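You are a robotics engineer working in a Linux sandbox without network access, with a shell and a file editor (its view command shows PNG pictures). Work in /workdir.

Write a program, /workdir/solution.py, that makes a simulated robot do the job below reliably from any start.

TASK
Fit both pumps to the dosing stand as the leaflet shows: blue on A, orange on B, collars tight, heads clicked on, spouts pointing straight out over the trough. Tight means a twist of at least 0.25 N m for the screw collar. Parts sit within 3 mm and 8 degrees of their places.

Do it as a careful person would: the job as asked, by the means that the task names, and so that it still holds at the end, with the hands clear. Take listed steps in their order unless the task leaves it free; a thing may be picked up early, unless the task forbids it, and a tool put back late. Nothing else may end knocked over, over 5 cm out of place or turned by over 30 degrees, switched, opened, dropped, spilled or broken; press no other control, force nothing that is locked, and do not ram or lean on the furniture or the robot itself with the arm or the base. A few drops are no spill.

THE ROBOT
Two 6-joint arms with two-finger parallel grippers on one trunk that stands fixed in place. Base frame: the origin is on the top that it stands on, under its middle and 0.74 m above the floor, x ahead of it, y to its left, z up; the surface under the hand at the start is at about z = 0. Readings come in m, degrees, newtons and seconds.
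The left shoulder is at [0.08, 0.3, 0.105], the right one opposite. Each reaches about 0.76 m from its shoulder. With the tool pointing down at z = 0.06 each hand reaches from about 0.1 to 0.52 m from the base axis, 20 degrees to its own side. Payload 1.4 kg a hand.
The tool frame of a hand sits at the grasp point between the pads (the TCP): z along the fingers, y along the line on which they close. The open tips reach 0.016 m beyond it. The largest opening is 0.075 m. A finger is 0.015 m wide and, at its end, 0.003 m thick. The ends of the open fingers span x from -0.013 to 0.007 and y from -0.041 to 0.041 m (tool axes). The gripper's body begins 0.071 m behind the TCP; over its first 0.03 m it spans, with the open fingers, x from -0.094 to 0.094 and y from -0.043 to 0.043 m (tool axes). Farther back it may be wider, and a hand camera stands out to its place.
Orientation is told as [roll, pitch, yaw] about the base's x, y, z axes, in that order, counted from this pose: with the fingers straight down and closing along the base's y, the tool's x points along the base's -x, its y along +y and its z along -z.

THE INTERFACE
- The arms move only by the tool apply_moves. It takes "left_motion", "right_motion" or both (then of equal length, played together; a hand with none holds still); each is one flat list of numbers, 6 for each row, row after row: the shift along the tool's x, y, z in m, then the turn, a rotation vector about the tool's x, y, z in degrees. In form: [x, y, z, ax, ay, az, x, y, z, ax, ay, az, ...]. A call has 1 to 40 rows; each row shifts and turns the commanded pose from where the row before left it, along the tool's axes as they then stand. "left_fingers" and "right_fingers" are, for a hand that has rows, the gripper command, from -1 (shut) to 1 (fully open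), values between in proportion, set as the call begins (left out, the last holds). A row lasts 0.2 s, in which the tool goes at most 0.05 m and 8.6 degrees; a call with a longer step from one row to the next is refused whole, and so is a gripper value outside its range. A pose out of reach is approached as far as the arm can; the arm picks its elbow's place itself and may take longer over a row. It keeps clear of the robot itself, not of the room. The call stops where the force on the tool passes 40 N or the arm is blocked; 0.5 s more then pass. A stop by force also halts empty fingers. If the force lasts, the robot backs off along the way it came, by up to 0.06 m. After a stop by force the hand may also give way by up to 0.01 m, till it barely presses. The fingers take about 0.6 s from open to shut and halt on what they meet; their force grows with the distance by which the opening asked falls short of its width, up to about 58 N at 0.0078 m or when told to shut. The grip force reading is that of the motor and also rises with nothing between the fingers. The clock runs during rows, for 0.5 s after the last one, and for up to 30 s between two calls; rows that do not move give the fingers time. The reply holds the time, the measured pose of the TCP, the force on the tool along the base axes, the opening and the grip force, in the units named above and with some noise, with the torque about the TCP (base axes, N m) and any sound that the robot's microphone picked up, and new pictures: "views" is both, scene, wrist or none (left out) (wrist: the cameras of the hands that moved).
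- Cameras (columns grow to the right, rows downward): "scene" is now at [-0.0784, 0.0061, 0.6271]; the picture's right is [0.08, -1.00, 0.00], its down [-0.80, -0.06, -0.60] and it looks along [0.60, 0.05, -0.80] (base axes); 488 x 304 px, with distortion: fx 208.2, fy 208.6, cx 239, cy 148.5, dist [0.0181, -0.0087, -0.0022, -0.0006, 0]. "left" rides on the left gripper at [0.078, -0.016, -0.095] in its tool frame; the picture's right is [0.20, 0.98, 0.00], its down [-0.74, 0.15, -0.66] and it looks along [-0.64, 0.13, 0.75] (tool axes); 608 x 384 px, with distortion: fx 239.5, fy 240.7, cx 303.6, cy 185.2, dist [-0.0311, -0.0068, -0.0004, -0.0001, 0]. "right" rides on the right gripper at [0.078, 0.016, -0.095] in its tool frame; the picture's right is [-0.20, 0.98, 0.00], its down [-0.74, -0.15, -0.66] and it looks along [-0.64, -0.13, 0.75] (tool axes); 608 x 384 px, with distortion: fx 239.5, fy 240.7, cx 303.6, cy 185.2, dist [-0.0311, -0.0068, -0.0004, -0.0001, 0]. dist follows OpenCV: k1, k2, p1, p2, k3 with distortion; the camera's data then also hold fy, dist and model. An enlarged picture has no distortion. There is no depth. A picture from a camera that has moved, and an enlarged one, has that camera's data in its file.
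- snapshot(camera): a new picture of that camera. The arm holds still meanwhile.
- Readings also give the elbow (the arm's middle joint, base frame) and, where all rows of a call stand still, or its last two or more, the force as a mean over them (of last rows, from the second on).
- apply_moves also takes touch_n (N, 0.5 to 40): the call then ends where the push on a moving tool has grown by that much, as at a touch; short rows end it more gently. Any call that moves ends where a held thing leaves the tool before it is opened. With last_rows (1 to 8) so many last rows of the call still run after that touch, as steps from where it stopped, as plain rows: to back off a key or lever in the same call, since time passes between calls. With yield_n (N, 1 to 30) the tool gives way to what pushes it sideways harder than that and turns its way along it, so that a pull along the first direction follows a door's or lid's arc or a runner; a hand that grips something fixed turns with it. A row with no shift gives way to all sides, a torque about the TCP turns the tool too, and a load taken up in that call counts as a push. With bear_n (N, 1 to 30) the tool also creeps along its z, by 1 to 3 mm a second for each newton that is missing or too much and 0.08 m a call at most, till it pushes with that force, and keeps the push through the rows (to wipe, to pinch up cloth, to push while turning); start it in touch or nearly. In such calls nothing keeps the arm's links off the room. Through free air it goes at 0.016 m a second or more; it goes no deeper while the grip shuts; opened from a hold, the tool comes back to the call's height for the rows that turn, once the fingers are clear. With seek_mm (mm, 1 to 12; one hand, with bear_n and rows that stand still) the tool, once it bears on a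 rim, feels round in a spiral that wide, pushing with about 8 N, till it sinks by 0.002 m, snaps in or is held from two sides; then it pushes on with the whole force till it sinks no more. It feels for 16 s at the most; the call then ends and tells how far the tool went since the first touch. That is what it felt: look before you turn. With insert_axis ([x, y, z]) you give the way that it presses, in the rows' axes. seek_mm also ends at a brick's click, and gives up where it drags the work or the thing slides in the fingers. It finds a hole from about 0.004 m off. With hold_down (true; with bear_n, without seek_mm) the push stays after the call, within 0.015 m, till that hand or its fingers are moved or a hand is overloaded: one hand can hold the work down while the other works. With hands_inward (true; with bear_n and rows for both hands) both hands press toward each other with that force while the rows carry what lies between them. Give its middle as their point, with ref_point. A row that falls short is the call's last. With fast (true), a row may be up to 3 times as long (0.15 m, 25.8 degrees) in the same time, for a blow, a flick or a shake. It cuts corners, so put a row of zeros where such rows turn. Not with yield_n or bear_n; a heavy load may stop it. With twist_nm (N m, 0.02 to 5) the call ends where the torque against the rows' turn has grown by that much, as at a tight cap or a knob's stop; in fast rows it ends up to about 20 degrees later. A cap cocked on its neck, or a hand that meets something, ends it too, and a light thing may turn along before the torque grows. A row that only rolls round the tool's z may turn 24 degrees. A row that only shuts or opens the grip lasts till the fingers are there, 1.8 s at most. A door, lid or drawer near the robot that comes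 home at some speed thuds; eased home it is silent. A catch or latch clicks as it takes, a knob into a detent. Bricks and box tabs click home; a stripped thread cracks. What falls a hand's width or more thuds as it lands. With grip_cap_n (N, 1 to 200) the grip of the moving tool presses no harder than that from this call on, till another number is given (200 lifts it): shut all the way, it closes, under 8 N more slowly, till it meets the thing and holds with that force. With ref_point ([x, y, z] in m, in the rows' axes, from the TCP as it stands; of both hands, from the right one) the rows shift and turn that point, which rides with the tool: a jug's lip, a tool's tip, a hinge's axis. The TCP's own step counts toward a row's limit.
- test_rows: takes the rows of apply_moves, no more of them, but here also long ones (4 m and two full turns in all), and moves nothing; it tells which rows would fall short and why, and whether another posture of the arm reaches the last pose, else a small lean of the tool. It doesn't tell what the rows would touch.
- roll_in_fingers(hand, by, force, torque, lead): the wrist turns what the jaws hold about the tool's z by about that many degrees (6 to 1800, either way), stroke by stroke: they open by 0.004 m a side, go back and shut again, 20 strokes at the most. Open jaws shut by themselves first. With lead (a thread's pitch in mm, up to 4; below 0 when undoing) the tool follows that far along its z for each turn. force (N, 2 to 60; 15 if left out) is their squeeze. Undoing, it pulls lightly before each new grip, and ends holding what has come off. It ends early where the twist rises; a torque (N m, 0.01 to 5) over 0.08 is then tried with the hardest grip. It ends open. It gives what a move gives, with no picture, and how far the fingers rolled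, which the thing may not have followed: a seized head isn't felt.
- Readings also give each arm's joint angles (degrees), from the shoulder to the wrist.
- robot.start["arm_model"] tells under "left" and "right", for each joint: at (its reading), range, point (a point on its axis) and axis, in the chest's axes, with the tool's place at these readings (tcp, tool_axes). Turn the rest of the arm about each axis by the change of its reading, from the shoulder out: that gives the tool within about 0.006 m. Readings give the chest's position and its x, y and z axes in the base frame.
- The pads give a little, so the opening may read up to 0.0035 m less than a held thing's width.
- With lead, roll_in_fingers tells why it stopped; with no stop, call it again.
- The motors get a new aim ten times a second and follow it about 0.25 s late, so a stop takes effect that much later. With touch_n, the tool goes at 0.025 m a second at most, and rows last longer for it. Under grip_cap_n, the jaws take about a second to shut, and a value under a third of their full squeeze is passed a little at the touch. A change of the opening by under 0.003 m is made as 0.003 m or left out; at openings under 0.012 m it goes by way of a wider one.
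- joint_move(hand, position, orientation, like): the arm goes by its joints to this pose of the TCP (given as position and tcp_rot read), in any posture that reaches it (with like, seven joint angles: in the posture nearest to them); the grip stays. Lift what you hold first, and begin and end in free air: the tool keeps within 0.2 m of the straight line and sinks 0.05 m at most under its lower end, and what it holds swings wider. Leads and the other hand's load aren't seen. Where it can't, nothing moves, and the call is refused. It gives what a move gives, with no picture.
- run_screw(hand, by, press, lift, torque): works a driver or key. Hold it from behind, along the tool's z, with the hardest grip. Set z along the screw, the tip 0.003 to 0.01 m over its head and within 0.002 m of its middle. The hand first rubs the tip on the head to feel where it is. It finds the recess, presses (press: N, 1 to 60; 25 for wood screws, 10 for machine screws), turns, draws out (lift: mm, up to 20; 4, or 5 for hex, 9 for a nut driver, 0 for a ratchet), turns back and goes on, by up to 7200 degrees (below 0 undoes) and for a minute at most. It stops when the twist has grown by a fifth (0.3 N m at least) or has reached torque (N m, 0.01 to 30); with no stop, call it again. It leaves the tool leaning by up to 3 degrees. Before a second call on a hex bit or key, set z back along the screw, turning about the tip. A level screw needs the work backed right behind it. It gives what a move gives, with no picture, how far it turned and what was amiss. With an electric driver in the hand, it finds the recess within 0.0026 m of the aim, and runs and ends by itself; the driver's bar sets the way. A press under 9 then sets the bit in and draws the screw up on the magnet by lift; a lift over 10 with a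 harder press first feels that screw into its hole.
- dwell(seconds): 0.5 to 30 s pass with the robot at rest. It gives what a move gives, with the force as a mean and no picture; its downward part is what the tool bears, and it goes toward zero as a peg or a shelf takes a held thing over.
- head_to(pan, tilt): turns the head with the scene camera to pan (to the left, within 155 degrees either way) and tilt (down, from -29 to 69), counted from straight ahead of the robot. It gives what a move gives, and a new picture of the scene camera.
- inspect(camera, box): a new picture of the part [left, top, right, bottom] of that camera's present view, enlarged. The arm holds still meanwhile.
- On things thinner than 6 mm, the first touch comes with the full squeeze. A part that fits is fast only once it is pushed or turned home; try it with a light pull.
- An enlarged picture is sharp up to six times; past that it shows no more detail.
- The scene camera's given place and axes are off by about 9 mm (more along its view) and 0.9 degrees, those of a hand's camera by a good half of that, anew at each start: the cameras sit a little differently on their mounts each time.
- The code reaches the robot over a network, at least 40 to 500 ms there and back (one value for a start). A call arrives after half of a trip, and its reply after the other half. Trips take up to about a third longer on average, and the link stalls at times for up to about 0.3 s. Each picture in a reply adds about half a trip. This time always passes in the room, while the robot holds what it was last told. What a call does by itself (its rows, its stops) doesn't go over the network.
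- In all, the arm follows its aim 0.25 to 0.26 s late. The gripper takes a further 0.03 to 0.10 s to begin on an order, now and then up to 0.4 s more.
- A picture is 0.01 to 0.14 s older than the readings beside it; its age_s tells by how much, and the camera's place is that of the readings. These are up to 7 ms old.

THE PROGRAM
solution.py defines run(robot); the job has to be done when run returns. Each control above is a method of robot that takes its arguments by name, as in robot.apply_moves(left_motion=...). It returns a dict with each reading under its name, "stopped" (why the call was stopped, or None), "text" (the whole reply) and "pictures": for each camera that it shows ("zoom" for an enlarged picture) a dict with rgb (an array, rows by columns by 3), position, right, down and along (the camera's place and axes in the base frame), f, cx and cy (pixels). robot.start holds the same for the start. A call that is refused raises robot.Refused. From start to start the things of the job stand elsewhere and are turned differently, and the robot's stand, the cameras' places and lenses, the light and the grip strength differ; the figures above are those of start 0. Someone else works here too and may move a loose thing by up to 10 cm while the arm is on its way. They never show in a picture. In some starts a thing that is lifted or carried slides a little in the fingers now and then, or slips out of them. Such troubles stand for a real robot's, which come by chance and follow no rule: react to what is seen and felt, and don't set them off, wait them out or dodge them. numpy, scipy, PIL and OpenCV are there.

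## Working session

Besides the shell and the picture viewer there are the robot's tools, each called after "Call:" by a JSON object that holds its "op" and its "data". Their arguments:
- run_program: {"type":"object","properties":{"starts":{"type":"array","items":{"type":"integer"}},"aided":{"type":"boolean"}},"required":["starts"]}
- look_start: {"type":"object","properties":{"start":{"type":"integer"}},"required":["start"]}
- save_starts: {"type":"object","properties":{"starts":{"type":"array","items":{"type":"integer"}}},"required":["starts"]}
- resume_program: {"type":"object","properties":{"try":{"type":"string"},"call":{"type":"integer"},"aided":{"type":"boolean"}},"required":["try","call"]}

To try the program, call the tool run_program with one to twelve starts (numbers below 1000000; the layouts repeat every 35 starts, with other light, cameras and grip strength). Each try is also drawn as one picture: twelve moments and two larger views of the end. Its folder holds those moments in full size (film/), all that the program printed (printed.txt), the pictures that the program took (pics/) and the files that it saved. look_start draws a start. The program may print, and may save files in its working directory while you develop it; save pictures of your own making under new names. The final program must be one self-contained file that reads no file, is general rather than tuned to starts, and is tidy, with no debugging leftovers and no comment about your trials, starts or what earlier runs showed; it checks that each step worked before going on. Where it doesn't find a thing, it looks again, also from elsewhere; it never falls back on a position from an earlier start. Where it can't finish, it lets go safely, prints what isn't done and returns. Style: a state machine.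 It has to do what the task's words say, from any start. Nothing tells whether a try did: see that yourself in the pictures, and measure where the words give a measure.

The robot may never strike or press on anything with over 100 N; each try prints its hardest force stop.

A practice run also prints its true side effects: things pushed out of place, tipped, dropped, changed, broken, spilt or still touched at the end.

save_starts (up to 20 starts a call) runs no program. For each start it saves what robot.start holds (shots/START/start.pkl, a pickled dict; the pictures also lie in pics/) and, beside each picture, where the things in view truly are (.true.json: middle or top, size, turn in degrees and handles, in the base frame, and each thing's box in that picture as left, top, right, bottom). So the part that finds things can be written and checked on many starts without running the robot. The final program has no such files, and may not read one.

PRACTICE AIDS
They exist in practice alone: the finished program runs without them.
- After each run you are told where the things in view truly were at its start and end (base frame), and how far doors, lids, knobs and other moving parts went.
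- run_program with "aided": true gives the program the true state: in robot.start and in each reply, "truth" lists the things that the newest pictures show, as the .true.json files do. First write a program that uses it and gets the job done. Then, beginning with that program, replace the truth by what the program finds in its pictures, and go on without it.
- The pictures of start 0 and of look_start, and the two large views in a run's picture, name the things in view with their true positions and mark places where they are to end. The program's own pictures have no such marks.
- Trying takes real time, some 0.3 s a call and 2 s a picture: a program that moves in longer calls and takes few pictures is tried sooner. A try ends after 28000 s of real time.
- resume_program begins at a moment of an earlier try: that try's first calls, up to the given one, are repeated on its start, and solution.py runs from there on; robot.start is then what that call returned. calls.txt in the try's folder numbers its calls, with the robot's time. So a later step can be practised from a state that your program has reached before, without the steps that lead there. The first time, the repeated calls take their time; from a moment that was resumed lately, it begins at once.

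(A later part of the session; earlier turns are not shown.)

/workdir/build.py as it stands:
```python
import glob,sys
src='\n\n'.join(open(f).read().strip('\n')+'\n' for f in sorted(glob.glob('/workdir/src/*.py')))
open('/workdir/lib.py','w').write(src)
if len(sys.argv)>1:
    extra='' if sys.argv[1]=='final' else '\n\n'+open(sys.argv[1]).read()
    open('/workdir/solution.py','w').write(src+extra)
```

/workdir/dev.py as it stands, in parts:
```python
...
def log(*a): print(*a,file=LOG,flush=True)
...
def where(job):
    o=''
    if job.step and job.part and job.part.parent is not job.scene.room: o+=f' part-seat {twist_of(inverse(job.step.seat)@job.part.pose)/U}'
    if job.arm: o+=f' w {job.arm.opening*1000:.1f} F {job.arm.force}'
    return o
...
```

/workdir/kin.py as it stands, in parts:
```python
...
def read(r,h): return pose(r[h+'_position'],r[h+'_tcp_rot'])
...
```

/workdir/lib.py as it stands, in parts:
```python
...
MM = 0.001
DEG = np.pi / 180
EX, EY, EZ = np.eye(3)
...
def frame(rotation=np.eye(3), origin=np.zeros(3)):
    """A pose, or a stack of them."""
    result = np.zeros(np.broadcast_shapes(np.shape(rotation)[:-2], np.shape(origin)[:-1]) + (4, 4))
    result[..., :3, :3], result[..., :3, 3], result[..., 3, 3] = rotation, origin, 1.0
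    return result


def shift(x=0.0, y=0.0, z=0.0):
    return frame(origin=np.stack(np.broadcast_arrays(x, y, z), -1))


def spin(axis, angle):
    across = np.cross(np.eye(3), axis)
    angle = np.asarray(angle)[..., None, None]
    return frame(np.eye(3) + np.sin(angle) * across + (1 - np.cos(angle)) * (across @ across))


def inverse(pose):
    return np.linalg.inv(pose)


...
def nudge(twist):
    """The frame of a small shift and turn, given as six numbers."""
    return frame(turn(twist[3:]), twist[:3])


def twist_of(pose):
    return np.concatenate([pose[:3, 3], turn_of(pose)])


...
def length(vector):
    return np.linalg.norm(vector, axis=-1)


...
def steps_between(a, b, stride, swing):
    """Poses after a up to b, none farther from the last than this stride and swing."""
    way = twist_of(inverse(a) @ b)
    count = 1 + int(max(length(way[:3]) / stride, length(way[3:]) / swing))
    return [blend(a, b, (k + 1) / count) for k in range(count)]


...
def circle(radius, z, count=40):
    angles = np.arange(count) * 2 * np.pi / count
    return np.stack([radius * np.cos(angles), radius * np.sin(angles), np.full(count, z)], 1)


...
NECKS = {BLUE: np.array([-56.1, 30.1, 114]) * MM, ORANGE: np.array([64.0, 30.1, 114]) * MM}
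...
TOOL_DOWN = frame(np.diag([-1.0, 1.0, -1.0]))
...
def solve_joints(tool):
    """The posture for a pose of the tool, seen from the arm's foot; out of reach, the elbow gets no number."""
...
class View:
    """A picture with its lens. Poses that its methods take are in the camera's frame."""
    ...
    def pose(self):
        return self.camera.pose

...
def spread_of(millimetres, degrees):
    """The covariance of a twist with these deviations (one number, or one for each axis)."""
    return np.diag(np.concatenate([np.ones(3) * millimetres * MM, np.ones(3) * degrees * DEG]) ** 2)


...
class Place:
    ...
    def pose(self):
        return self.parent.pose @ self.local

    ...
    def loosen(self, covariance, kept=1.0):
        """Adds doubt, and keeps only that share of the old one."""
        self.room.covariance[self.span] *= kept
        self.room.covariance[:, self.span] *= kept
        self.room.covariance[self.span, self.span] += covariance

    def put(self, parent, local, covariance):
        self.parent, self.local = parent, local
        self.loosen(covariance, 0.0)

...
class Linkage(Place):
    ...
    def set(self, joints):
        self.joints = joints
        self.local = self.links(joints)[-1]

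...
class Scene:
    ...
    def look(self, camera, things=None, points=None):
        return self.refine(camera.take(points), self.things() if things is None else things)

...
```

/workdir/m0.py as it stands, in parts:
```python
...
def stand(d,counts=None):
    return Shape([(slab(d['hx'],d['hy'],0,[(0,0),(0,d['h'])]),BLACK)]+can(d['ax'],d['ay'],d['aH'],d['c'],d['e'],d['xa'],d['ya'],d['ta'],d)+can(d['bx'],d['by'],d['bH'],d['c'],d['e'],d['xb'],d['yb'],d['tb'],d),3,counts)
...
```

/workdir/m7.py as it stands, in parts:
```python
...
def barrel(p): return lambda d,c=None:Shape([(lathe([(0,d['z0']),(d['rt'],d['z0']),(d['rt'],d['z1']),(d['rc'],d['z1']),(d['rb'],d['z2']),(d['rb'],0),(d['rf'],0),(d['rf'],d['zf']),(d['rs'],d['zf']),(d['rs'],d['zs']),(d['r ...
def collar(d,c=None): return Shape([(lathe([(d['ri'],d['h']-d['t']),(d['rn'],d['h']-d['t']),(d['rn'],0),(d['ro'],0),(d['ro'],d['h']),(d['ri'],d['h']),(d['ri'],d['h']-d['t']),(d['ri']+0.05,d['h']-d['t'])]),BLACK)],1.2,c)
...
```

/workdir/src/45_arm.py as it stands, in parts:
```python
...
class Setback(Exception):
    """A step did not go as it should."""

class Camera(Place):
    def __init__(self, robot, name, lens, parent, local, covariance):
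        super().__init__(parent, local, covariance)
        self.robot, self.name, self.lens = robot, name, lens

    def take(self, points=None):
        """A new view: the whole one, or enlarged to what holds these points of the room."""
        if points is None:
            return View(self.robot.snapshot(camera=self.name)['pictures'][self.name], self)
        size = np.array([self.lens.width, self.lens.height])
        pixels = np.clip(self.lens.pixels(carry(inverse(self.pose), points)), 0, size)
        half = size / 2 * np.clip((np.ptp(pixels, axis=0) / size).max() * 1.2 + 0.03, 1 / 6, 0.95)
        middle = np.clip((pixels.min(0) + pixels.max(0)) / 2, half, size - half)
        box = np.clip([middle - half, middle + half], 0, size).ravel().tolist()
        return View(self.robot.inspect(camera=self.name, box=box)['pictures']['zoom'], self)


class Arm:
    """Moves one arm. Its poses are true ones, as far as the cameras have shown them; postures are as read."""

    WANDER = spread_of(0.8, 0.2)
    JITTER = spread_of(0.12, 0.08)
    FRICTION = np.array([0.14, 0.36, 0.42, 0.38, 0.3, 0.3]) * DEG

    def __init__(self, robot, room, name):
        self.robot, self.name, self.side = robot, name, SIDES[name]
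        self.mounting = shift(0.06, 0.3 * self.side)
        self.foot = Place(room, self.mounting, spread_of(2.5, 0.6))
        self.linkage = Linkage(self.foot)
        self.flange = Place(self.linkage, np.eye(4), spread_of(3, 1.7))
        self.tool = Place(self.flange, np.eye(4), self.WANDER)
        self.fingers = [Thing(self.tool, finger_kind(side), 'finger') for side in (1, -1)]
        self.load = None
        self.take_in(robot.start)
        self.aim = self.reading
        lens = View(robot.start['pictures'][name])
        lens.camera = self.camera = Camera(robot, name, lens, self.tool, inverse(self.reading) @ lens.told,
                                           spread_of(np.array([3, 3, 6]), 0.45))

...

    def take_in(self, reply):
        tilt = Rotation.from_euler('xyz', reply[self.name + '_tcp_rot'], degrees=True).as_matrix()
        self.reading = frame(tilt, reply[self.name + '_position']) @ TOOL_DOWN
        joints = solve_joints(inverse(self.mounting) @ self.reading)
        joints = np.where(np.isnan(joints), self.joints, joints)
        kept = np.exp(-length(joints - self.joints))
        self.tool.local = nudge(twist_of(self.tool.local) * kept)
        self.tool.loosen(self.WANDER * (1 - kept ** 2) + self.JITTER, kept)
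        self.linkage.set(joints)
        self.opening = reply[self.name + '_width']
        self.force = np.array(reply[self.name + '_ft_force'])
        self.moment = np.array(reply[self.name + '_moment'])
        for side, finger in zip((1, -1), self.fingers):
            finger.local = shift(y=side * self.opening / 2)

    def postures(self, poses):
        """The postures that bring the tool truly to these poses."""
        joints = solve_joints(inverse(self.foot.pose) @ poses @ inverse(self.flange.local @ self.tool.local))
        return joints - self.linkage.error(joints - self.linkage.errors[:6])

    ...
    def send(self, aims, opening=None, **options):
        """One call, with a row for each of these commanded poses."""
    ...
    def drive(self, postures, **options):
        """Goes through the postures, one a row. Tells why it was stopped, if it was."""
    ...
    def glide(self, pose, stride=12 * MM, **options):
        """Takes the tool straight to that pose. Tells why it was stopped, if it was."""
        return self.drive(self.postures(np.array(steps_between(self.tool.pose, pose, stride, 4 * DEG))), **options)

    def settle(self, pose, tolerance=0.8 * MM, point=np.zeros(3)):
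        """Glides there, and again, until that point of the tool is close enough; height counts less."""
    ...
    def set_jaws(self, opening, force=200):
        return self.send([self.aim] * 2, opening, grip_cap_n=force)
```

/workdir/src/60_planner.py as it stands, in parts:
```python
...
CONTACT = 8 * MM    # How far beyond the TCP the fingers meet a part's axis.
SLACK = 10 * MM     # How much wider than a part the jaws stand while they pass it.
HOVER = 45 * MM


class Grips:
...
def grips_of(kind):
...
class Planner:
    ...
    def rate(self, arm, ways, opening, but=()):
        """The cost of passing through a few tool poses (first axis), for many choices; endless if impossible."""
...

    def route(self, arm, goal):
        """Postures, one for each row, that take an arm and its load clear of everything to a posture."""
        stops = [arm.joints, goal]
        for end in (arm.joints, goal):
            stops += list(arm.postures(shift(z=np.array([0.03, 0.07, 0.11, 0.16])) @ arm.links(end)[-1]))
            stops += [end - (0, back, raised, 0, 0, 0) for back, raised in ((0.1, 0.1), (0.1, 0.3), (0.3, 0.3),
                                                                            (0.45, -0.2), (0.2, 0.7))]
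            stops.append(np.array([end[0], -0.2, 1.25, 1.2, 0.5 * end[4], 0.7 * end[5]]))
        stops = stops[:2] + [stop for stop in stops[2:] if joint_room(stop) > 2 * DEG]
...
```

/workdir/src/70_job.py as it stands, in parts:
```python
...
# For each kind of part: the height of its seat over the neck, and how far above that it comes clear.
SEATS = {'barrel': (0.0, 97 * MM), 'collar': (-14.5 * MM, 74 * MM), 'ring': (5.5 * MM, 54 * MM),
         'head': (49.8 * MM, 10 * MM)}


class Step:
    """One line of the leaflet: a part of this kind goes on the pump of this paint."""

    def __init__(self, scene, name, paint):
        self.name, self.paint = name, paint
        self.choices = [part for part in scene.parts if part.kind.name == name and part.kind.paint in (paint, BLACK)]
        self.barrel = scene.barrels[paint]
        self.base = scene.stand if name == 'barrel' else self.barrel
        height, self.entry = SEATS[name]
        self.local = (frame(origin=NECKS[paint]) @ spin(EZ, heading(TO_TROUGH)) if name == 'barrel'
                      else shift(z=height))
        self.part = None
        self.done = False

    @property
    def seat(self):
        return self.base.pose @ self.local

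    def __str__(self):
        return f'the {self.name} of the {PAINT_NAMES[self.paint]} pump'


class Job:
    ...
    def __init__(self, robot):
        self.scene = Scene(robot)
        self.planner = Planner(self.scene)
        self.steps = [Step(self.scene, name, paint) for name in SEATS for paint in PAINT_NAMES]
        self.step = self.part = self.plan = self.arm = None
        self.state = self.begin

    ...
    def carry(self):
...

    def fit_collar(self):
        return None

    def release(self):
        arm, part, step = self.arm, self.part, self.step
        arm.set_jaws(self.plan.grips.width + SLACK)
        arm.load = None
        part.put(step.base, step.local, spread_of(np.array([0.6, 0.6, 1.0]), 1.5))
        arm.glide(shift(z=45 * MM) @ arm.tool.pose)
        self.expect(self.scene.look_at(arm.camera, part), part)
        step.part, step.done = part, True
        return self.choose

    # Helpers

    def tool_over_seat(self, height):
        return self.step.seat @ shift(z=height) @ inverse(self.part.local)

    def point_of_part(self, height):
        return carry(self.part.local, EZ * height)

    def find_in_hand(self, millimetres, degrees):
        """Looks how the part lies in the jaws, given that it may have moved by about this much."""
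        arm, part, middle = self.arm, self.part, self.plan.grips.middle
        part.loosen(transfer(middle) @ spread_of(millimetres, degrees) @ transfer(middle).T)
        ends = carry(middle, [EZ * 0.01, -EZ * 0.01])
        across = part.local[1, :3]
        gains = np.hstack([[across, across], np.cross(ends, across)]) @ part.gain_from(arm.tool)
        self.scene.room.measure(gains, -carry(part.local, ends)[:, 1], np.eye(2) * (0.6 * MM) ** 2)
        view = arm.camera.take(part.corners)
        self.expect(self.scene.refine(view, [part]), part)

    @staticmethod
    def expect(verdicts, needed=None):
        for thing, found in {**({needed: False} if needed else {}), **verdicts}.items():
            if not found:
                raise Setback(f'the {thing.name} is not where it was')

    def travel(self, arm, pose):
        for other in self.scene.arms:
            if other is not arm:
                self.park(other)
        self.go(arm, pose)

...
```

```bash
cd /workdir
python3 - <<'E'
s=open('/workdir/src/70_job.py').read()
s=s.replace("'collar': (-14.5 * MM, 74 * MM), 'ring': (5.5 * MM, 54 * MM)","'collar': (-13 * MM, 72.5 * MM), 'ring': (7 * MM, 52.5 * MM)")
a=s.index('    def fit_collar'); b=s.index('    # Helpers')
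s=s[:a]+'''    def fit_collar(self):
        self.thread_on_stem(17 * MM)
        self.lower_to(20 * MM, 0.0)
        self.watch()
        self.arm.settle(self.tool_over_seat(15 * MM), 0.8 * MM, self.point_of_part(0.0))
        return self.release

    def fit_ring(self):
        self.thread_on_stem(0.0)
        self.lower_to(2 * MM, 0.0)
        return self.release

    def fit_head(self):
        return None

    def release(self):
        arm, part, step = self.arm, self.part, self.step
        arm.set_jaws(self.plan.grips.width + SLACK)
        arm.load = None
        step.part = part
        if step.name == 'collar':
            part.put(step.base, step.local @ shift(z=THREAD_DEPTH), spread_of(np.array([0.6, 0.6, 2.0]), 1.5))
            self.watch()
            return self.take_collar
        part.put(step.base, step.local, spread_of(np.array([0.6, 0.6, 1.0]), 1.5))
        arm.glide(shift(z=45 * MM) @ arm.tool.pose)
        self.watch()
        step.done = True
        return self.choose

    def take_collar(self):
        self.arm.glide(shift(z=45 * MM) @ self.arm.tool.pose)
        self.arm, self.stroke = self.planner.stroke(self.part, self.step)
        self.arm.set_jaws(COLLAR_WIDTH + SLACK)
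        self.travel(self.arm, shift(z=45 * MM) @ self.stroke_poses()[-1])
        self.watch()
        self.arm.glide(self.stroke_poses()[-1])
        return self.screw

    def stroke_poses(self):
        neck = self.scene.stand.pose @ frame(origin=NECKS[self.step.paint])
        return neck @ shift(z=carry(inverse(neck), self.part.pose[:3, 3])[2]) @ self.stroke

    def screw(self):
        arm, part = self.arm, self.part
        self.scene.stand.loosen(spread_of(np.array([0.4, 0.4, 0]), np.array([0, 0, 0.2])))
        part.loosen(spread_of(np.array([0.2, 0.2, 1.0]), 0.4))
        self.watch(False)
        arm.drive(arm.postures(self.stroke_poses()[::-1]))
        self.watch(False)
        poses = self.stroke_poses()
        arm.settle(poses[0], 1.2 * MM, EZ * CONTACT)
        arm.set_jaws(0, 40)
        left = (inverse(self.step.local) @ part.local)[2, 3]
        poses = shift(z=-np.minimum(np.linspace(0, 1.2 * MM, len(poses)), max(left, 0))) @ poses
        swing = (6 if left > 2 * MM else 3.5) * DEG
        poses = [pose for a, b in zip(poses, poses[1:]) for pose in steps_between(a, b, 0.01, swing)]
        if arm.drive(arm.postures(np.array(poses)), twist_nm=0.25):
            return self.tighten
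        arm.set_jaws(COLLAR_WIDTH + SLACK)
        return self.screw

    def tighten(self):
        arm, part = self.arm, self.part
        axis = inverse(arm.tool.pose) @ part.pose
        for _ in range(8):
            arm.send([arm.aim @ axis @ spin(EZ, -2 * DEG) @ inverse(axis)])
            log('M', arm.moment * 100, arm.force)
            if arm.moment[2] > 0.6:
                break
        arm.send([arm.reading])
        arm.set_jaws(COLLAR_WIDTH + SLACK)
        self.scene.stand.loosen(spread_of(np.array([1, 1, 0]), np.array([0, 0, 0.6])))
        part.loosen(spread_of(np.array([0.2, 0.2, 1.0]), 0.4))
        arm.glide(shift(z=45 * MM) @ arm.tool.pose)
        self.watch()
        self.step.done = True
        return self.choose

'''+s[b:]
s=s.replace('''    def find_in_hand(''','''    def watch(self, also_from_head=True):
        """Looks closely at the part and the pump that it goes on."""
        points = np.vstack([self.part.corners, carry(self.step.barrel.pose, circle(0.02, -0.016))])
        for camera in [self.arm.camera] + [self.scene.camera] * also_from_head:
            self.scene.look(camera, points=points[points[:, 2] > 0.09])

    def thread_on_stem(self, hole):
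        """Brings the hole, which begins at that height in the part, over the pin and onto the stem."""
        arm, point = self.arm, self.point_of_part(hole)
        at_pin = self.step.entry - hole
        arm.settle(self.tool_over_seat(self.step.entry + 4 * MM), 2 * MM, point)
        self.watch()
        arm.settle(self.tool_over_seat(at_pin + 3 * MM), 1.2 * MM, point)
        arm.settle(self.tool_over_seat(at_pin - 6.5 * MM), 0.5 * MM, point)
        self.lower_to(at_pin - 14 * MM, hole)

    def lower_to(self, height, hole):
        self.arm.glide(self.tool_over_seat(height), 3 * MM)
        log('lowered', height, where(self))

    def find_in_hand(''')
s=s.replace('''class Step:''','''THREAD_DEPTH = 9 * MM


class Step:''').replace("10 * MM)}\n\n\nTHREAD","10 * MM)}\nTHREAD")
s=s.replace("self.plan = self.arm = None","self.plan = self.arm = self.stroke = None")
open('/workdir/src/70_job.py','w').write(s)

s=open('/workdir/src/60_planner.py').read()
s=s.replace("HOVER = 45 * MM\n","HOVER = 45 * MM\nCOLLAR_WIDTH = 47.4 * MM\n")
s=s.replace('''    def route(''','''    def stroke(self, collar, step):
        """The arm that best turns a collar, and the tool poses of one clockwise stroke, seen from the neck."""
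        grips = grips_of(collar.kind)[0]
        seat = frame(self.scene.stand.pose[:3, :3], step.seat[:3, 3])
        choices = []
        for arm in self.scene.arms:
            ways = np.array([shift(z=height) @ seat @ grips.tools for height in (0, 10 * MM, 30 * MM, 55 * MM)])
            costs = self.rate(arm, ways, COLLAR_WIDTH + SLACK, [collar]) + grips.costs
            for count in range(3, 14):
                worst = np.max([np.roll(costs, k, 1) for k in range(count + 1)], 0) + 20 / count
                lean, first = np.unravel_index(worst.argmin(), worst.shape)
                choices.append((worst.min(), arm, grips.tools[lean, first - np.arange(count + 1)]))
        cost, arm, tools = min(choices, key=lambda choice: choice[0])
        if np.isinf(cost):
            raise Setback('neither hand can turn the collar')
        return arm, tools

    def route(''')
open('/workdir/src/60_planner.py','w').write(s)

s=open('/workdir/src/45_arm.py').read()
a=s.index('class Camera'); b=s.index('class Arm')
s=s[:a]+'''class Camera(Place):
    def __init__(self, robot, name, lens, parent, local, covariance, arm=None):
        super().__init__(parent, local, covariance)
        self.robot, self.name, self.lens, self.arm = robot, name, lens, arm
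        self.told_mount = local
        lens.camera = self

    def take(self, points=None):
        """A new view: the whole one, or enlarged to what holds these points of the room."""
        if points is None:
            view = View(self.robot.snapshot(camera=self.name)['pictures'][self.name], self)
        else:
            view = View(self.robot.inspect(camera=self.name, box=self.box(points))['pictures']['zoom'], self)
        if self.arm:
            self.arm.take_in_pose(view.told @ inverse(self.told_mount))
        return view

    def box(self, points):
        size = np.array([self.lens.width, self.lens.height])
        pixels = np.clip(self.lens.pixels(carry(inverse(self.pose), points)), 0, size)
        half = size / 2 * np.clip((np.ptp(pixels, axis=0) / size).max() * 1.2 + 0.03, 1 / 6, 0.95)
        middle = np.clip((pixels.min(0) + pixels.max(0)) / 2, half, size - half)
        return np.clip([middle - half, middle + half], 0, size).ravel().tolist()


'''+s[b:]
s=s.replace('''        lens.camera = self.camera = Camera(robot, name, lens, self.tool, inverse(self.reading) @ lens.told,
                                           spread_of(np.array([3, 3, 6]), 0.45))''','''        self.camera = Camera(robot, name, lens, self.tool, inverse(self.reading) @ lens.told,
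                             spread_of(np.array([3, 3, 6]), 0.45), self)''')
a=s.index('    def take_in('); b=s.index('    def postures')
s=s[:a]+'''    def take_in(self, reply):
        tilt = Rotation.from_euler('xyz', reply[self.name + '_tcp_rot'], degrees=True).as_matrix()
        self.take_in_pose(frame(tilt, reply[self.name + '_position']) @ TOOL_DOWN)
        self.opening = reply[self.name + '_width']
        self.force = np.array(reply[self.name + '_ft_force'])
        self.moment = np.array(reply[self.name + '_moment'])
        for side, finger in zip((1, -1), self.fingers):
            finger.local = shift(y=side * self.opening / 2)

    def take_in_pose(self, reading):
        self.reading = reading
        joints = solve_joints(inverse(self.mounting) @ reading)
        joints = np.where(np.isnan(joints), self.joints, joints)
        kept = np.exp(-length(joints - self.joints))
        self.tool.local = nudge(twist_of(self.tool.local) * kept)
        self.tool.loosen(self.WANDER * (1 - kept ** 2) + self.JITTER, kept)
        self.linkage.set(joints)

'''+s[b:]
s=s.replace("WANDER = spread_of(0.8, 0.2)","WANDER = spread_of(1.0, 0.25)")
open('/workdir/src/45_arm.py','w').write(s)
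E
echo '{"keep":["choose"],"stop":"fit_head"}' > cfg.json; python3 build.py dev.py
```

```text
(no output)
```

Call:
{"op": "run_program", "data": {"starts": [2,0,1,3], "aided": true}}

```text
start 2: the program ran to its end; ended at 652 s after 367 calls; force stops 0; side effects: dp ring a is still touched; picture: runs/015_start2/film.png
truly, at the start (base frame, m): dosing stand middle [0.23, 0.006, 0.057], turned -166.0 degrees; blue pump barrel middle [0.33, 0.261, 0.022], turned -121.0 degrees; blue stroke ring middle [0.23, -0.18, 0.011], turned -115.0 degrees; orange pump barrel middle [0.291, -0.3, 0.022], turned -15.0 degrees; orange stroke ring middle [0.353, 0.188, 0.022], turned 171.0 degrees; screw collar middle [0.267, 0.158, 0.018], turned -102.0 degrees; blue pump head middle [0.433, 0.293, 0.022], turned 72.0 degrees; screw collar middle [0.345, -0.161, 0.016], turned 97.0 degrees; orange pump head middle [0.425, -0.299, 0.022], turned 40.0 degrees; second pump parts board middle [0.336, -0.267, 0.055], turned -89.0 degrees; first pump parts board middle [0.34, 0.225, 0.055], turned -90.0 degrees; pump leaflet middle [0.606, 0.012, 0.133], turned -90.0 degrees
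truly, at the end (base frame, m): dosing stand middle [0.23, 0.006, 0.057], turned -166.0 degrees; blue pump barrel middle [0.293, -0.009, 0.094], turned -49.0 degrees; blue stroke ring middle [0.23, -0.183, 0.057], turned -122.0 degrees; orange pump barrel middle [0.176, -0.038, 0.094], turned 103.0 degrees; orange stroke ring middle [0.353, 0.188, 0.022], turned 171.0 degrees; screw collar middle [0.292, -0.01, 0.111], turned -132.0 degrees; blue pump head middle [0.433, 0.293, 0.022], turned 72.0 degrees; screw collar middle [0.175, -0.039, 0.111], turned 84.0 degrees; orange pump head middle [0.425, -0.299, 0.022], turned 40.0 degrees; second pump parts board middle [0.337, -0.267, 0.055], turned -89.0 degrees; pump leaflet middle [0.606, 0.012, 0.133], turned -90.0 degrees; first pump parts board middle [0.34, 0.225, 0.055], turned -90.0 degrees
CRASH Setback('the blue ring is not where it was')

start 0: the program ran to its end; ended at 184 s after 92 calls; force stops 0; side effects: none; picture: runs/015_start0/film.png
truly, at the start (base frame, m): dosing stand middle [0.237, -0.02, 0.057], turned 2.0 degrees; blue pump barrel middle [0.485, 0.128, 0.014], turned -41.0 degrees; blue stroke ring middle [0.278, -0.339, 0.014], turned 139.0 degrees; orange pump barrel middle [0.409, -0.241, 0.022], turned 143.0 degrees; orange stroke ring middle [0.355, 0.351, 0.013], turned 5.0 degrees; screw collar middle [0.336, 0.135, 0.018], turned -13.0 degrees; blue pump head middle [0.223, 0.206, 0.017], turned -137.0 degrees; screw collar middle [0.26, -0.163, 0.016], turned 165.0 degrees; orange pump head middle [0.373, -0.311, 0.022], turned -89.0 degrees; second pump parts board middle [0.34, -0.265, 0.055], turned -90.0 degrees; first pump parts board middle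 [0.34, 0.225, 0.055], turned -90.0 degrees; pump leaflet middle [0.6, -0.085, 0.133], turned -86.0 degrees
truly, at the end (base frame, m): dosing stand middle [0.237, -0.02, 0.057], turned 2.0 degrees; blue pump barrel middle [0.181, 0.007, 0.095], turned -113.0 degrees; blue stroke ring middle [0.275, -0.336, 0.014], turned 142.0 degrees; orange pump barrel middle [0.299, 0.013, 0.095], turned 153.0 degrees; orange stroke ring middle [0.355, 0.351, 0.013], turned 5.0 degrees; screw collar middle [0.336, 0.135, 0.018], turned -13.0 degrees; blue pump head middle [0.223, 0.206, 0.017], turned -137.0 degrees; screw collar middle [0.25, -0.159, 0.016], turned 164.0 degrees; orange pump head middle [0.368, -0.304, 0.022], turned -86.0 degrees; second pump parts board middle [0.334, -0.259, 0.055], turned -87.0 degrees; pump leaflet middle [0.6, -0.085, 0.133], turned -86.0 degrees; first pump parts board middle [0.34, 0.225, 0.055], turned -90.0 degrees
CRASH Setback('the collar is not where it was')

start 1: the program ran to its end; ended at 68 s after 31 calls; force stops 0; side effects: none; picture: runs/015_start1/film.png
truly, at the start (base frame, m): dosing stand middle [0.233, 0.037, 0.057], turned 0.0 degrees; blue pump barrel middle [0.288, 0.245, 0.022], turned 100.0 degrees; blue stroke ring middle [0.271, -0.185, 0.014], turned 48.0 degrees; orange pump barrel middle [0.339, -0.217, 0.022], turned -130.0 degrees; orange stroke ring middle [0.276, 0.327, 0.022], turned -133.0 degrees; screw collar middle [0.207, 0.198, 0.018], turned -47.0 degrees; blue pump head middle [0.386, 0.321, 0.022], turned 175.0 degrees; screw collar middle [0.217, -0.149, 0.018], turned 88.0 degrees; orange pump head middle [0.247, -0.338, 0.017], turned -10.0 degrees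; first pump parts board middle [0.29, 0.275, 0.055], turned -90.0 degrees; second pump parts board middle [0.29, -0.216, 0.055], turned -91.0 degrees; pump leaflet middle [0.574, 0.032, 0.133], turned -76.0 degrees
truly, at the end (base frame, m): dosing stand middle [0.233, 0.037, 0.057], turned 0.0 degrees; blue pump barrel middle [0.288, 0.245, 0.022], turned 100.0 degrees; blue stroke ring middle [0.271, -0.185, 0.014], turned 48.0 degrees; orange pump barrel middle [0.339, -0.217, 0.022], turned -130.0 degrees; orange stroke ring middle [0.276, 0.327, 0.022], turned -133.0 degrees; screw collar middle [0.207, 0.198, 0.018], turned -47.0 degrees; blue pump head middle [0.386, 0.321, 0.022], turned 175.0 degrees; screw collar middle [0.217, -0.149, 0.018], turned 88.0 degrees; orange pump head middle [0.247, -0.338, 0.017], turned -10.0 degrees; second pump parts board middle [0.29, -0.216, 0.055], turned -91.0 degrees; pump leaflet middle [0.574, 0.032, 0.133], turned -76.0 degrees; first pump parts board middle [0.29, 0.275, 0.055], turned -90.0 degrees
CRASH ValueError('min() iterable argument is empty')

start 3: the program ran to its end; ended at 131 s after 58 calls; force stops 0; side effects: none; picture: runs/015_start3/film.png
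truly, at the start (base frame, m): dosing stand middle [0.309, 0.039, 0.057], turned -9.0 degrees; blue pump barrel middle [0.267, 0.242, 0.022], turned 163.0 degrees; blue stroke ring middle [0.359, -0.209, 0.014], turned 176.0 degrees; orange pump barrel middle [0.235, -0.305, 0.019], turned -77.0 degrees; orange stroke ring middle [0.27, 0.359, 0.022], turned 98.0 degrees; screw collar middle [0.331, 0.225, 0.018], turned 179.0 degrees; blue pump head middle [0.436, 0.257, 0.022], turned -172.0 degrees; screw collar middle [0.253, -0.169, 0.018], turned 116.0 degrees; orange pump head middle [0.396, -0.29, 0.022], turned -126.0 degrees; first pump parts board middle [0.342, 0.282, 0.055], turned -89.0 degrees; second pump parts board middle [0.34, -0.215, 0.055], turned -90.0 degrees; pump leaflet middle [0.587, 0.087, 0.133], turned -89.0 degrees
truly, at the end (base frame, m): dosing stand middle [0.309, 0.039, 0.057], turned -9.0 degrees; blue pump barrel middle [0.259, 0.077, 0.095], turned 43.0 degrees; blue stroke ring middle [0.359, -0.209, 0.014], turned 176.0 degrees; orange pump barrel middle [0.235, -0.305, 0.019], turned -77.0 degrees; orange stroke ring middle [0.27, 0.359, 0.022], turned 98.0 degrees; screw collar middle [0.331, 0.225, 0.018], turned 179.0 degrees; screw collar middle [0.253, -0.169, 0.018], turned 116.0 degrees; orange pump head middle [0.396, -0.29, 0.022], turned -126.0 degrees; first pump parts board middle [0.342, 0.282, 0.055], turned -89.0 degrees; pump leaflet middle [0.587, 0.087, 0.133], turned -89.0 degrees; second pump parts board middle [0.34, -0.215, 0.055], turned -90.0 degrees
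CRASH ValueError('min() iterable argument is empty')
```

```bash
cd /workdir; ls; wc -l src/*.py; ls runs | tail -20
```

```text
__pycache__
build.py
cfg.json
dbg.py
dev.py
dims.py
kin.py
lib.py
m0.py
m1.py
m2.py
m3.py
m4.py
m5.py
m6.py
m7.py
m8.py
m9.py
mont.py
off.py
p1.py
pics
rec.py
runs
shots
solution.py
src
start0
t.py
tr.py
v
x1.py
  112 src/10_geometry.py
  115 src/20_mesh.py
   85 src/25_models.py
  114 src/27_robot_model.py
  222 src/30_vision.py
  177 src/35_finder.py
  145 src/40_belief.py
  155 src/45_arm.py
  170 src/50_scene.py
  190 src/60_planner.py
  259 src/70_job.py
 1744 total
005_start3
005_start4
005_start5
005_start9
006_start0
006_start1
006_start2
007_start0
007_start1
008_start0
009_start2
010_start2
011_start2
012_start2
013_start2
014_start2
015_start0
015_start1
015_start2
015_start3
```

```bash
cd /workdir; cat src/70_job.py
```

```text
# ---------------------------------------------------------------- the job

# For each kind of part: the height of its seat over the neck, and how far above that it comes clear.
SEATS = {'barrel': (0.0, 97 * MM), 'collar': (-13 * MM, 72.5 * MM), 'ring': (7 * MM, 52.5 * MM),
         'head': (49.8 * MM, 10 * MM)}
THREAD_DEPTH = 9 * MM


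class Step:
    """One line of the leaflet: a part of this kind goes on the pump of this paint."""

    def __init__(self, scene, name, paint):
        self.name, self.paint = name, paint
        self.choices = [part for part in scene.parts if part.kind.name == name and part.kind.paint in (paint, BLACK)]
        self.barrel = scene.barrels[paint]
        self.base = scene.stand if name == 'barrel' else self.barrel
        height, self.entry = SEATS[name]
        self.local = (frame(origin=NECKS[paint]) @ spin(EZ, heading(TO_TROUGH)) if name == 'barrel'
                      else shift(z=height))
        self.part = None
        self.done = False

    @property
    def seat(self):
        return self.base.pose @ self.local

    def __str__(self):
        return f'the {self.name} of the {PAINT_NAMES[self.paint]} pump'


class Job:
    """A state machine: each state is a method that returns the next one."""

    def __init__(self, robot):
        self.scene = Scene(robot)
        self.planner = Planner(self.scene)
        self.steps = [Step(self.scene, name, paint) for name in SEATS for paint in PAINT_NAMES]
        self.step = self.part = self.plan = self.arm = self.stroke = None
        self.state = self.begin

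    def advance(self):
        self.state = self.state()

    # States

    def begin(self):
        for arm in self.scene.arms:
            arm.glide(tool_pose((0.36, 0.3 * arm.side, 0.2), 0, 20 * DEG), 25 * MM)
            self.park(arm)
        self.scene.survey()
        for arm in self.scene.arms:
            for x, y, z, azimuth, lean in ((0.27, 0.38, 0.19, -35, 20), (0.24, 0.15, 0.18, -10, 10)):
                self.travel(arm, tool_pose((x, y * arm.side, z), azimuth * arm.side * DEG, lean * DEG))
                self.scene.look(arm.camera)
        return self.choose

    def choose(self):
        self.step = next((step for step in self.steps if not step.done), None)
        if self.step is None:
            return None
        parts = [part for part in self.step.choices if part in self.scene.loose_parts()]
        plans = {part: self.planner.direct(part, postures_of(part), self.planner.seatings(part, self.step))
                 for part in parts}
        self.part = min((part for part in parts if plans[part]), key=lambda part: plans[part].cost)
        self.plan = plans[self.part]
        self.arm = self.plan.arm
        self.part.reframe(inverse(self.part.pose) @ self.plan.pose)
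        return self.approach

    def approach(self):
        arm, part, plan = self.arm, self.part, self.plan
        arm.set_jaws(plan.grips.width + SLACK)
        self.travel(arm, backed_off(part.pose @ plan.tool, HOVER))
        self.expect(self.scene.look(arm.camera))
        self.expect(self.scene.look_at(arm.camera, part), part)
        arm.settle(backed_off(part.pose @ plan.tool, 25 * MM), 2 * MM)
        return self.grasp

    def grasp(self):
        arm, part, plan = self.arm, self.part, self.plan
        arm.settle(part.pose @ plan.tool, 2 * MM)
        self.expect(self.scene.look_at(arm.camera, part), part)
        arm.settle(part.pose @ plan.tool)
        arm.set_jaws(0, 30)
        if abs(arm.opening - plan.grips.width) > 5 * MM:
            raise Setback(f'the jaws did not close on the {part.name}')
        part.attach(arm.tool)
        arm.load = part
        arm.glide(backed_off(arm.tool.pose, HOVER), 8 * MM)
        self.find_in_hand(2.0, 5.0)
        return self.carry

    def carry(self):
        arm, part, step = self.arm, self.part, self.step
        turns = spin(EZ, np.arange(0, 360 if step.name != 'head' else 1, 5) * DEG)
        costs = self.planner.rate_seating(arm, part, step.seat @ inverse(part.local @ turns), step,
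                                          self.plan.grips.width + SLACK)
        if np.isinf(costs.min()):
            raise Setback('no way to seat')
        part.reframe(turns[costs.argmin()])
        self.travel(arm, self.tool_over_seat(step.entry + 10 * MM))
        self.find_in_hand(0.5, 1.0)
        self.expect(self.scene.look(arm.camera))
        return getattr(self, 'fit_' + step.name)

    def fit_barrel(self):
        arm = self.arm
        arm.settle(self.tool_over_seat(103 * MM), 2 * MM, self.point_of_part(-97 * MM))
        arm.settle(self.tool_over_seat(50 * MM), 2 * MM, self.point_of_part(-45 * MM))
        self.scene.look(arm.camera, points=carry(self.step.seat, circle(0.04, 0.01)))
        arm.settle(self.tool_over_seat(46 * MM), 0.8 * MM, self.point_of_part(-42 * MM))
        arm.glide(self.tool_over_seat(1 * MM), 5 * MM)
        return self.release

    def fit_collar(self):
        self.thread_on_stem(17 * MM)
        self.lower_to(20 * MM, 0.0)
        self.watch()
        self.arm.settle(self.tool_over_seat(15 * MM), 0.8 * MM, self.point_of_part(0.0))
        return self.release

    def fit_ring(self):
        self.thread_on_stem(0.0)
        self.lower_to(2 * MM, 0.0)
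        return self.release

    def fit_head(self):
        return None

    def release(self):
        arm, part, step = self.arm, self.part, self.step
        arm.set_jaws(self.plan.grips.width + SLACK)
        arm.load = None
        step.part = part
        if step.name == 'collar':
            part.put(step.base, step.local @ shift(z=THREAD_DEPTH), spread_of(np.array([0.6, 0.6, 2.0]), 1.5))
            self.watch()
            return self.take_collar
        part.put(step.base, step.local, spread_of(np.array([0.6, 0.6, 1.0]), 1.5))
        arm.glide(shift(z=45 * MM) @ arm.tool.pose)
        self.watch()
        step.done = True
        return self.choose

    def take_collar(self):
        self.arm.glide(shift(z=45 * MM) @ self.arm.tool.pose)
        self.arm, self.stroke = self.planner.stroke(self.part, self.step)
        self.arm.set_jaws(COLLAR_WIDTH + SLACK)
        self.travel(self.arm, shift(z=45 * MM) @ self.stroke_poses()[-1])
        self.watch()
        self.arm.glide(self.stroke_poses()[-1])
        return self.screw

    def stroke_poses(self):
        neck = self.scene.stand.pose @ frame(origin=NECKS[self.step.paint])
        return neck @ shift(z=carry(inverse(neck), self.part.pose[:3, 3])[2]) @ self.stroke

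    def screw(self):
        arm, part = self.arm, self.part
        self.scene.stand.loosen(spread_of(np.array([0.4, 0.4, 0]), np.array([0, 0, 0.2])))
        part.loosen(spread_of(np.array([0.2, 0.2, 1.0]), 0.4))
        self.watch(False)
        arm.drive(arm.postures(self.stroke_poses()[::-1]))
        self.watch(False)
        poses = self.stroke_poses()
        arm.settle(poses[0], 1.2 * MM, EZ * CONTACT)
        arm.set_jaws(0, 40)
        left = (inverse(self.step.local) @ part.local)[2, 3]
        poses = shift(z=-np.minimum(np.linspace(0, 1.2 * MM, len(poses)), max(left, 0))) @ poses
        swing = (6 if left > 2 * MM else 3.5) * DEG
        poses = [pose for a, b in zip(poses, poses[1:]) for pose in steps_between(a, b, 0.01, swing)]
        if arm.drive(arm.postures(np.array(poses)), twist_nm=0.25):
            return self.tighten
        arm.set_jaws(COLLAR_WIDTH + SLACK)
        return self.screw

    def tighten(self):
        arm, part = self.arm, self.part
        axis = inverse(arm.tool.pose) @ part.pose
        for _ in range(8):
            arm.send([arm.aim @ axis @ spin(EZ, -2 * DEG) @ inverse(axis)])
            log('M', arm.moment * 100, arm.force)
            if arm.moment[2] > 0.6:
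                break
        arm.send([arm.reading])
        arm.set_jaws(COLLAR_WIDTH + SLACK)
        self.scene.stand.loosen(spread_of(np.array([1, 1, 0]), np.array([0, 0, 0.6])))
        part.loosen(spread_of(np.array([0.2, 0.2, 1.0]), 0.4))
        arm.glide(shift(z=45 * MM) @ arm.tool.pose)
        self.watch()
        self.step.done = True
        return self.choose

    # Helpers

    def tool_over_seat(self, height):
        return self.step.seat @ shift(z=height) @ inverse(self.part.local)

    def point_of_part(self, height):
        return carry(self.part.local, EZ * height)

    def watch(self, also_from_head=True):
        """Looks closely at the part and the pump that it goes on."""
        points = np.vstack([self.part.corners, carry(self.step.barrel.pose, circle(0.02, -0.016))])
        for camera in [self.arm.camera] + [self.scene.camera] * also_from_head:
            self.scene.look(camera, points=points[points[:, 2] > 0.09])

    def thread_on_stem(self, hole):
        """Brings the hole, which begins at that height in the part, over the pin and onto the stem."""
        arm, point = self.arm, self.point_of_part(hole)
        at_pin = self.step.entry - hole
        arm.settle(self.tool_over_seat(self.step.entry + 4 * MM), 2 * MM, point)
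        self.watch()
        arm.settle(self.tool_over_seat(at_pin + 3 * MM), 1.2 * MM, point)
        arm.settle(self.tool_over_seat(at_pin - 6.5 * MM), 0.5 * MM, point)
        self.lower_to(at_pin - 14 * MM, hole)

    def lower_to(self, height, hole):
        self.arm.glide(self.tool_over_seat(height), 3 * MM)
        log('lowered', height, where(self))

    def find_in_hand(self, millimetres, degrees):
        """Looks how the part lies in the jaws, given that it may have moved by about this much."""
        arm, part, middle = self.arm, self.part, self.plan.grips.middle
        part.loosen(transfer(middle) @ spread_of(millimetres, degrees) @ transfer(middle).T)
        ends = carry(middle, [EZ * 0.01, -EZ * 0.01])
        across = part.local[1, :3]
        gains = np.hstack([[across, across], np.cross(ends, across)]) @ part.gain_from(arm.tool)
        self.scene.room.measure(gains, -carry(part.local, ends)[:, 1], np.eye(2) * (0.6 * MM) ** 2)
        view = arm.camera.take(part.corners)
        self.expect(self.scene.refine(view, [part]), part)

    @staticmethod
    def expect(verdicts, needed=None):
        for thing, found in {**({needed: False} if needed else {}), **verdicts}.items():
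            if not found:
                raise Setback(f'the {thing.name} is not where it was')

    def travel(self, arm, pose):
        for other in self.scene.arms:
            if other is not arm:
                self.park(other)
        self.go(arm, pose)

    def park(self, arm):
        pose = tool_pose((0.14, 0.56 * arm.side, 0.2), 72 * DEG * arm.side, 20 * DEG)
        if length(arm.tool.pose[:3, 3] - pose[:3, 3]) > 0.04:
            self.go(arm, pose)

    def go(self, arm, pose):
        stopped = arm.drive(self.planner.route(arm, arm.postures(pose)))
        if stopped:
            raise Setback(f'the {arm.name} arm was stopped: {stopped}')


def run(robot):
    job = Job(robot)
    while job.state:
        job.advance()
```

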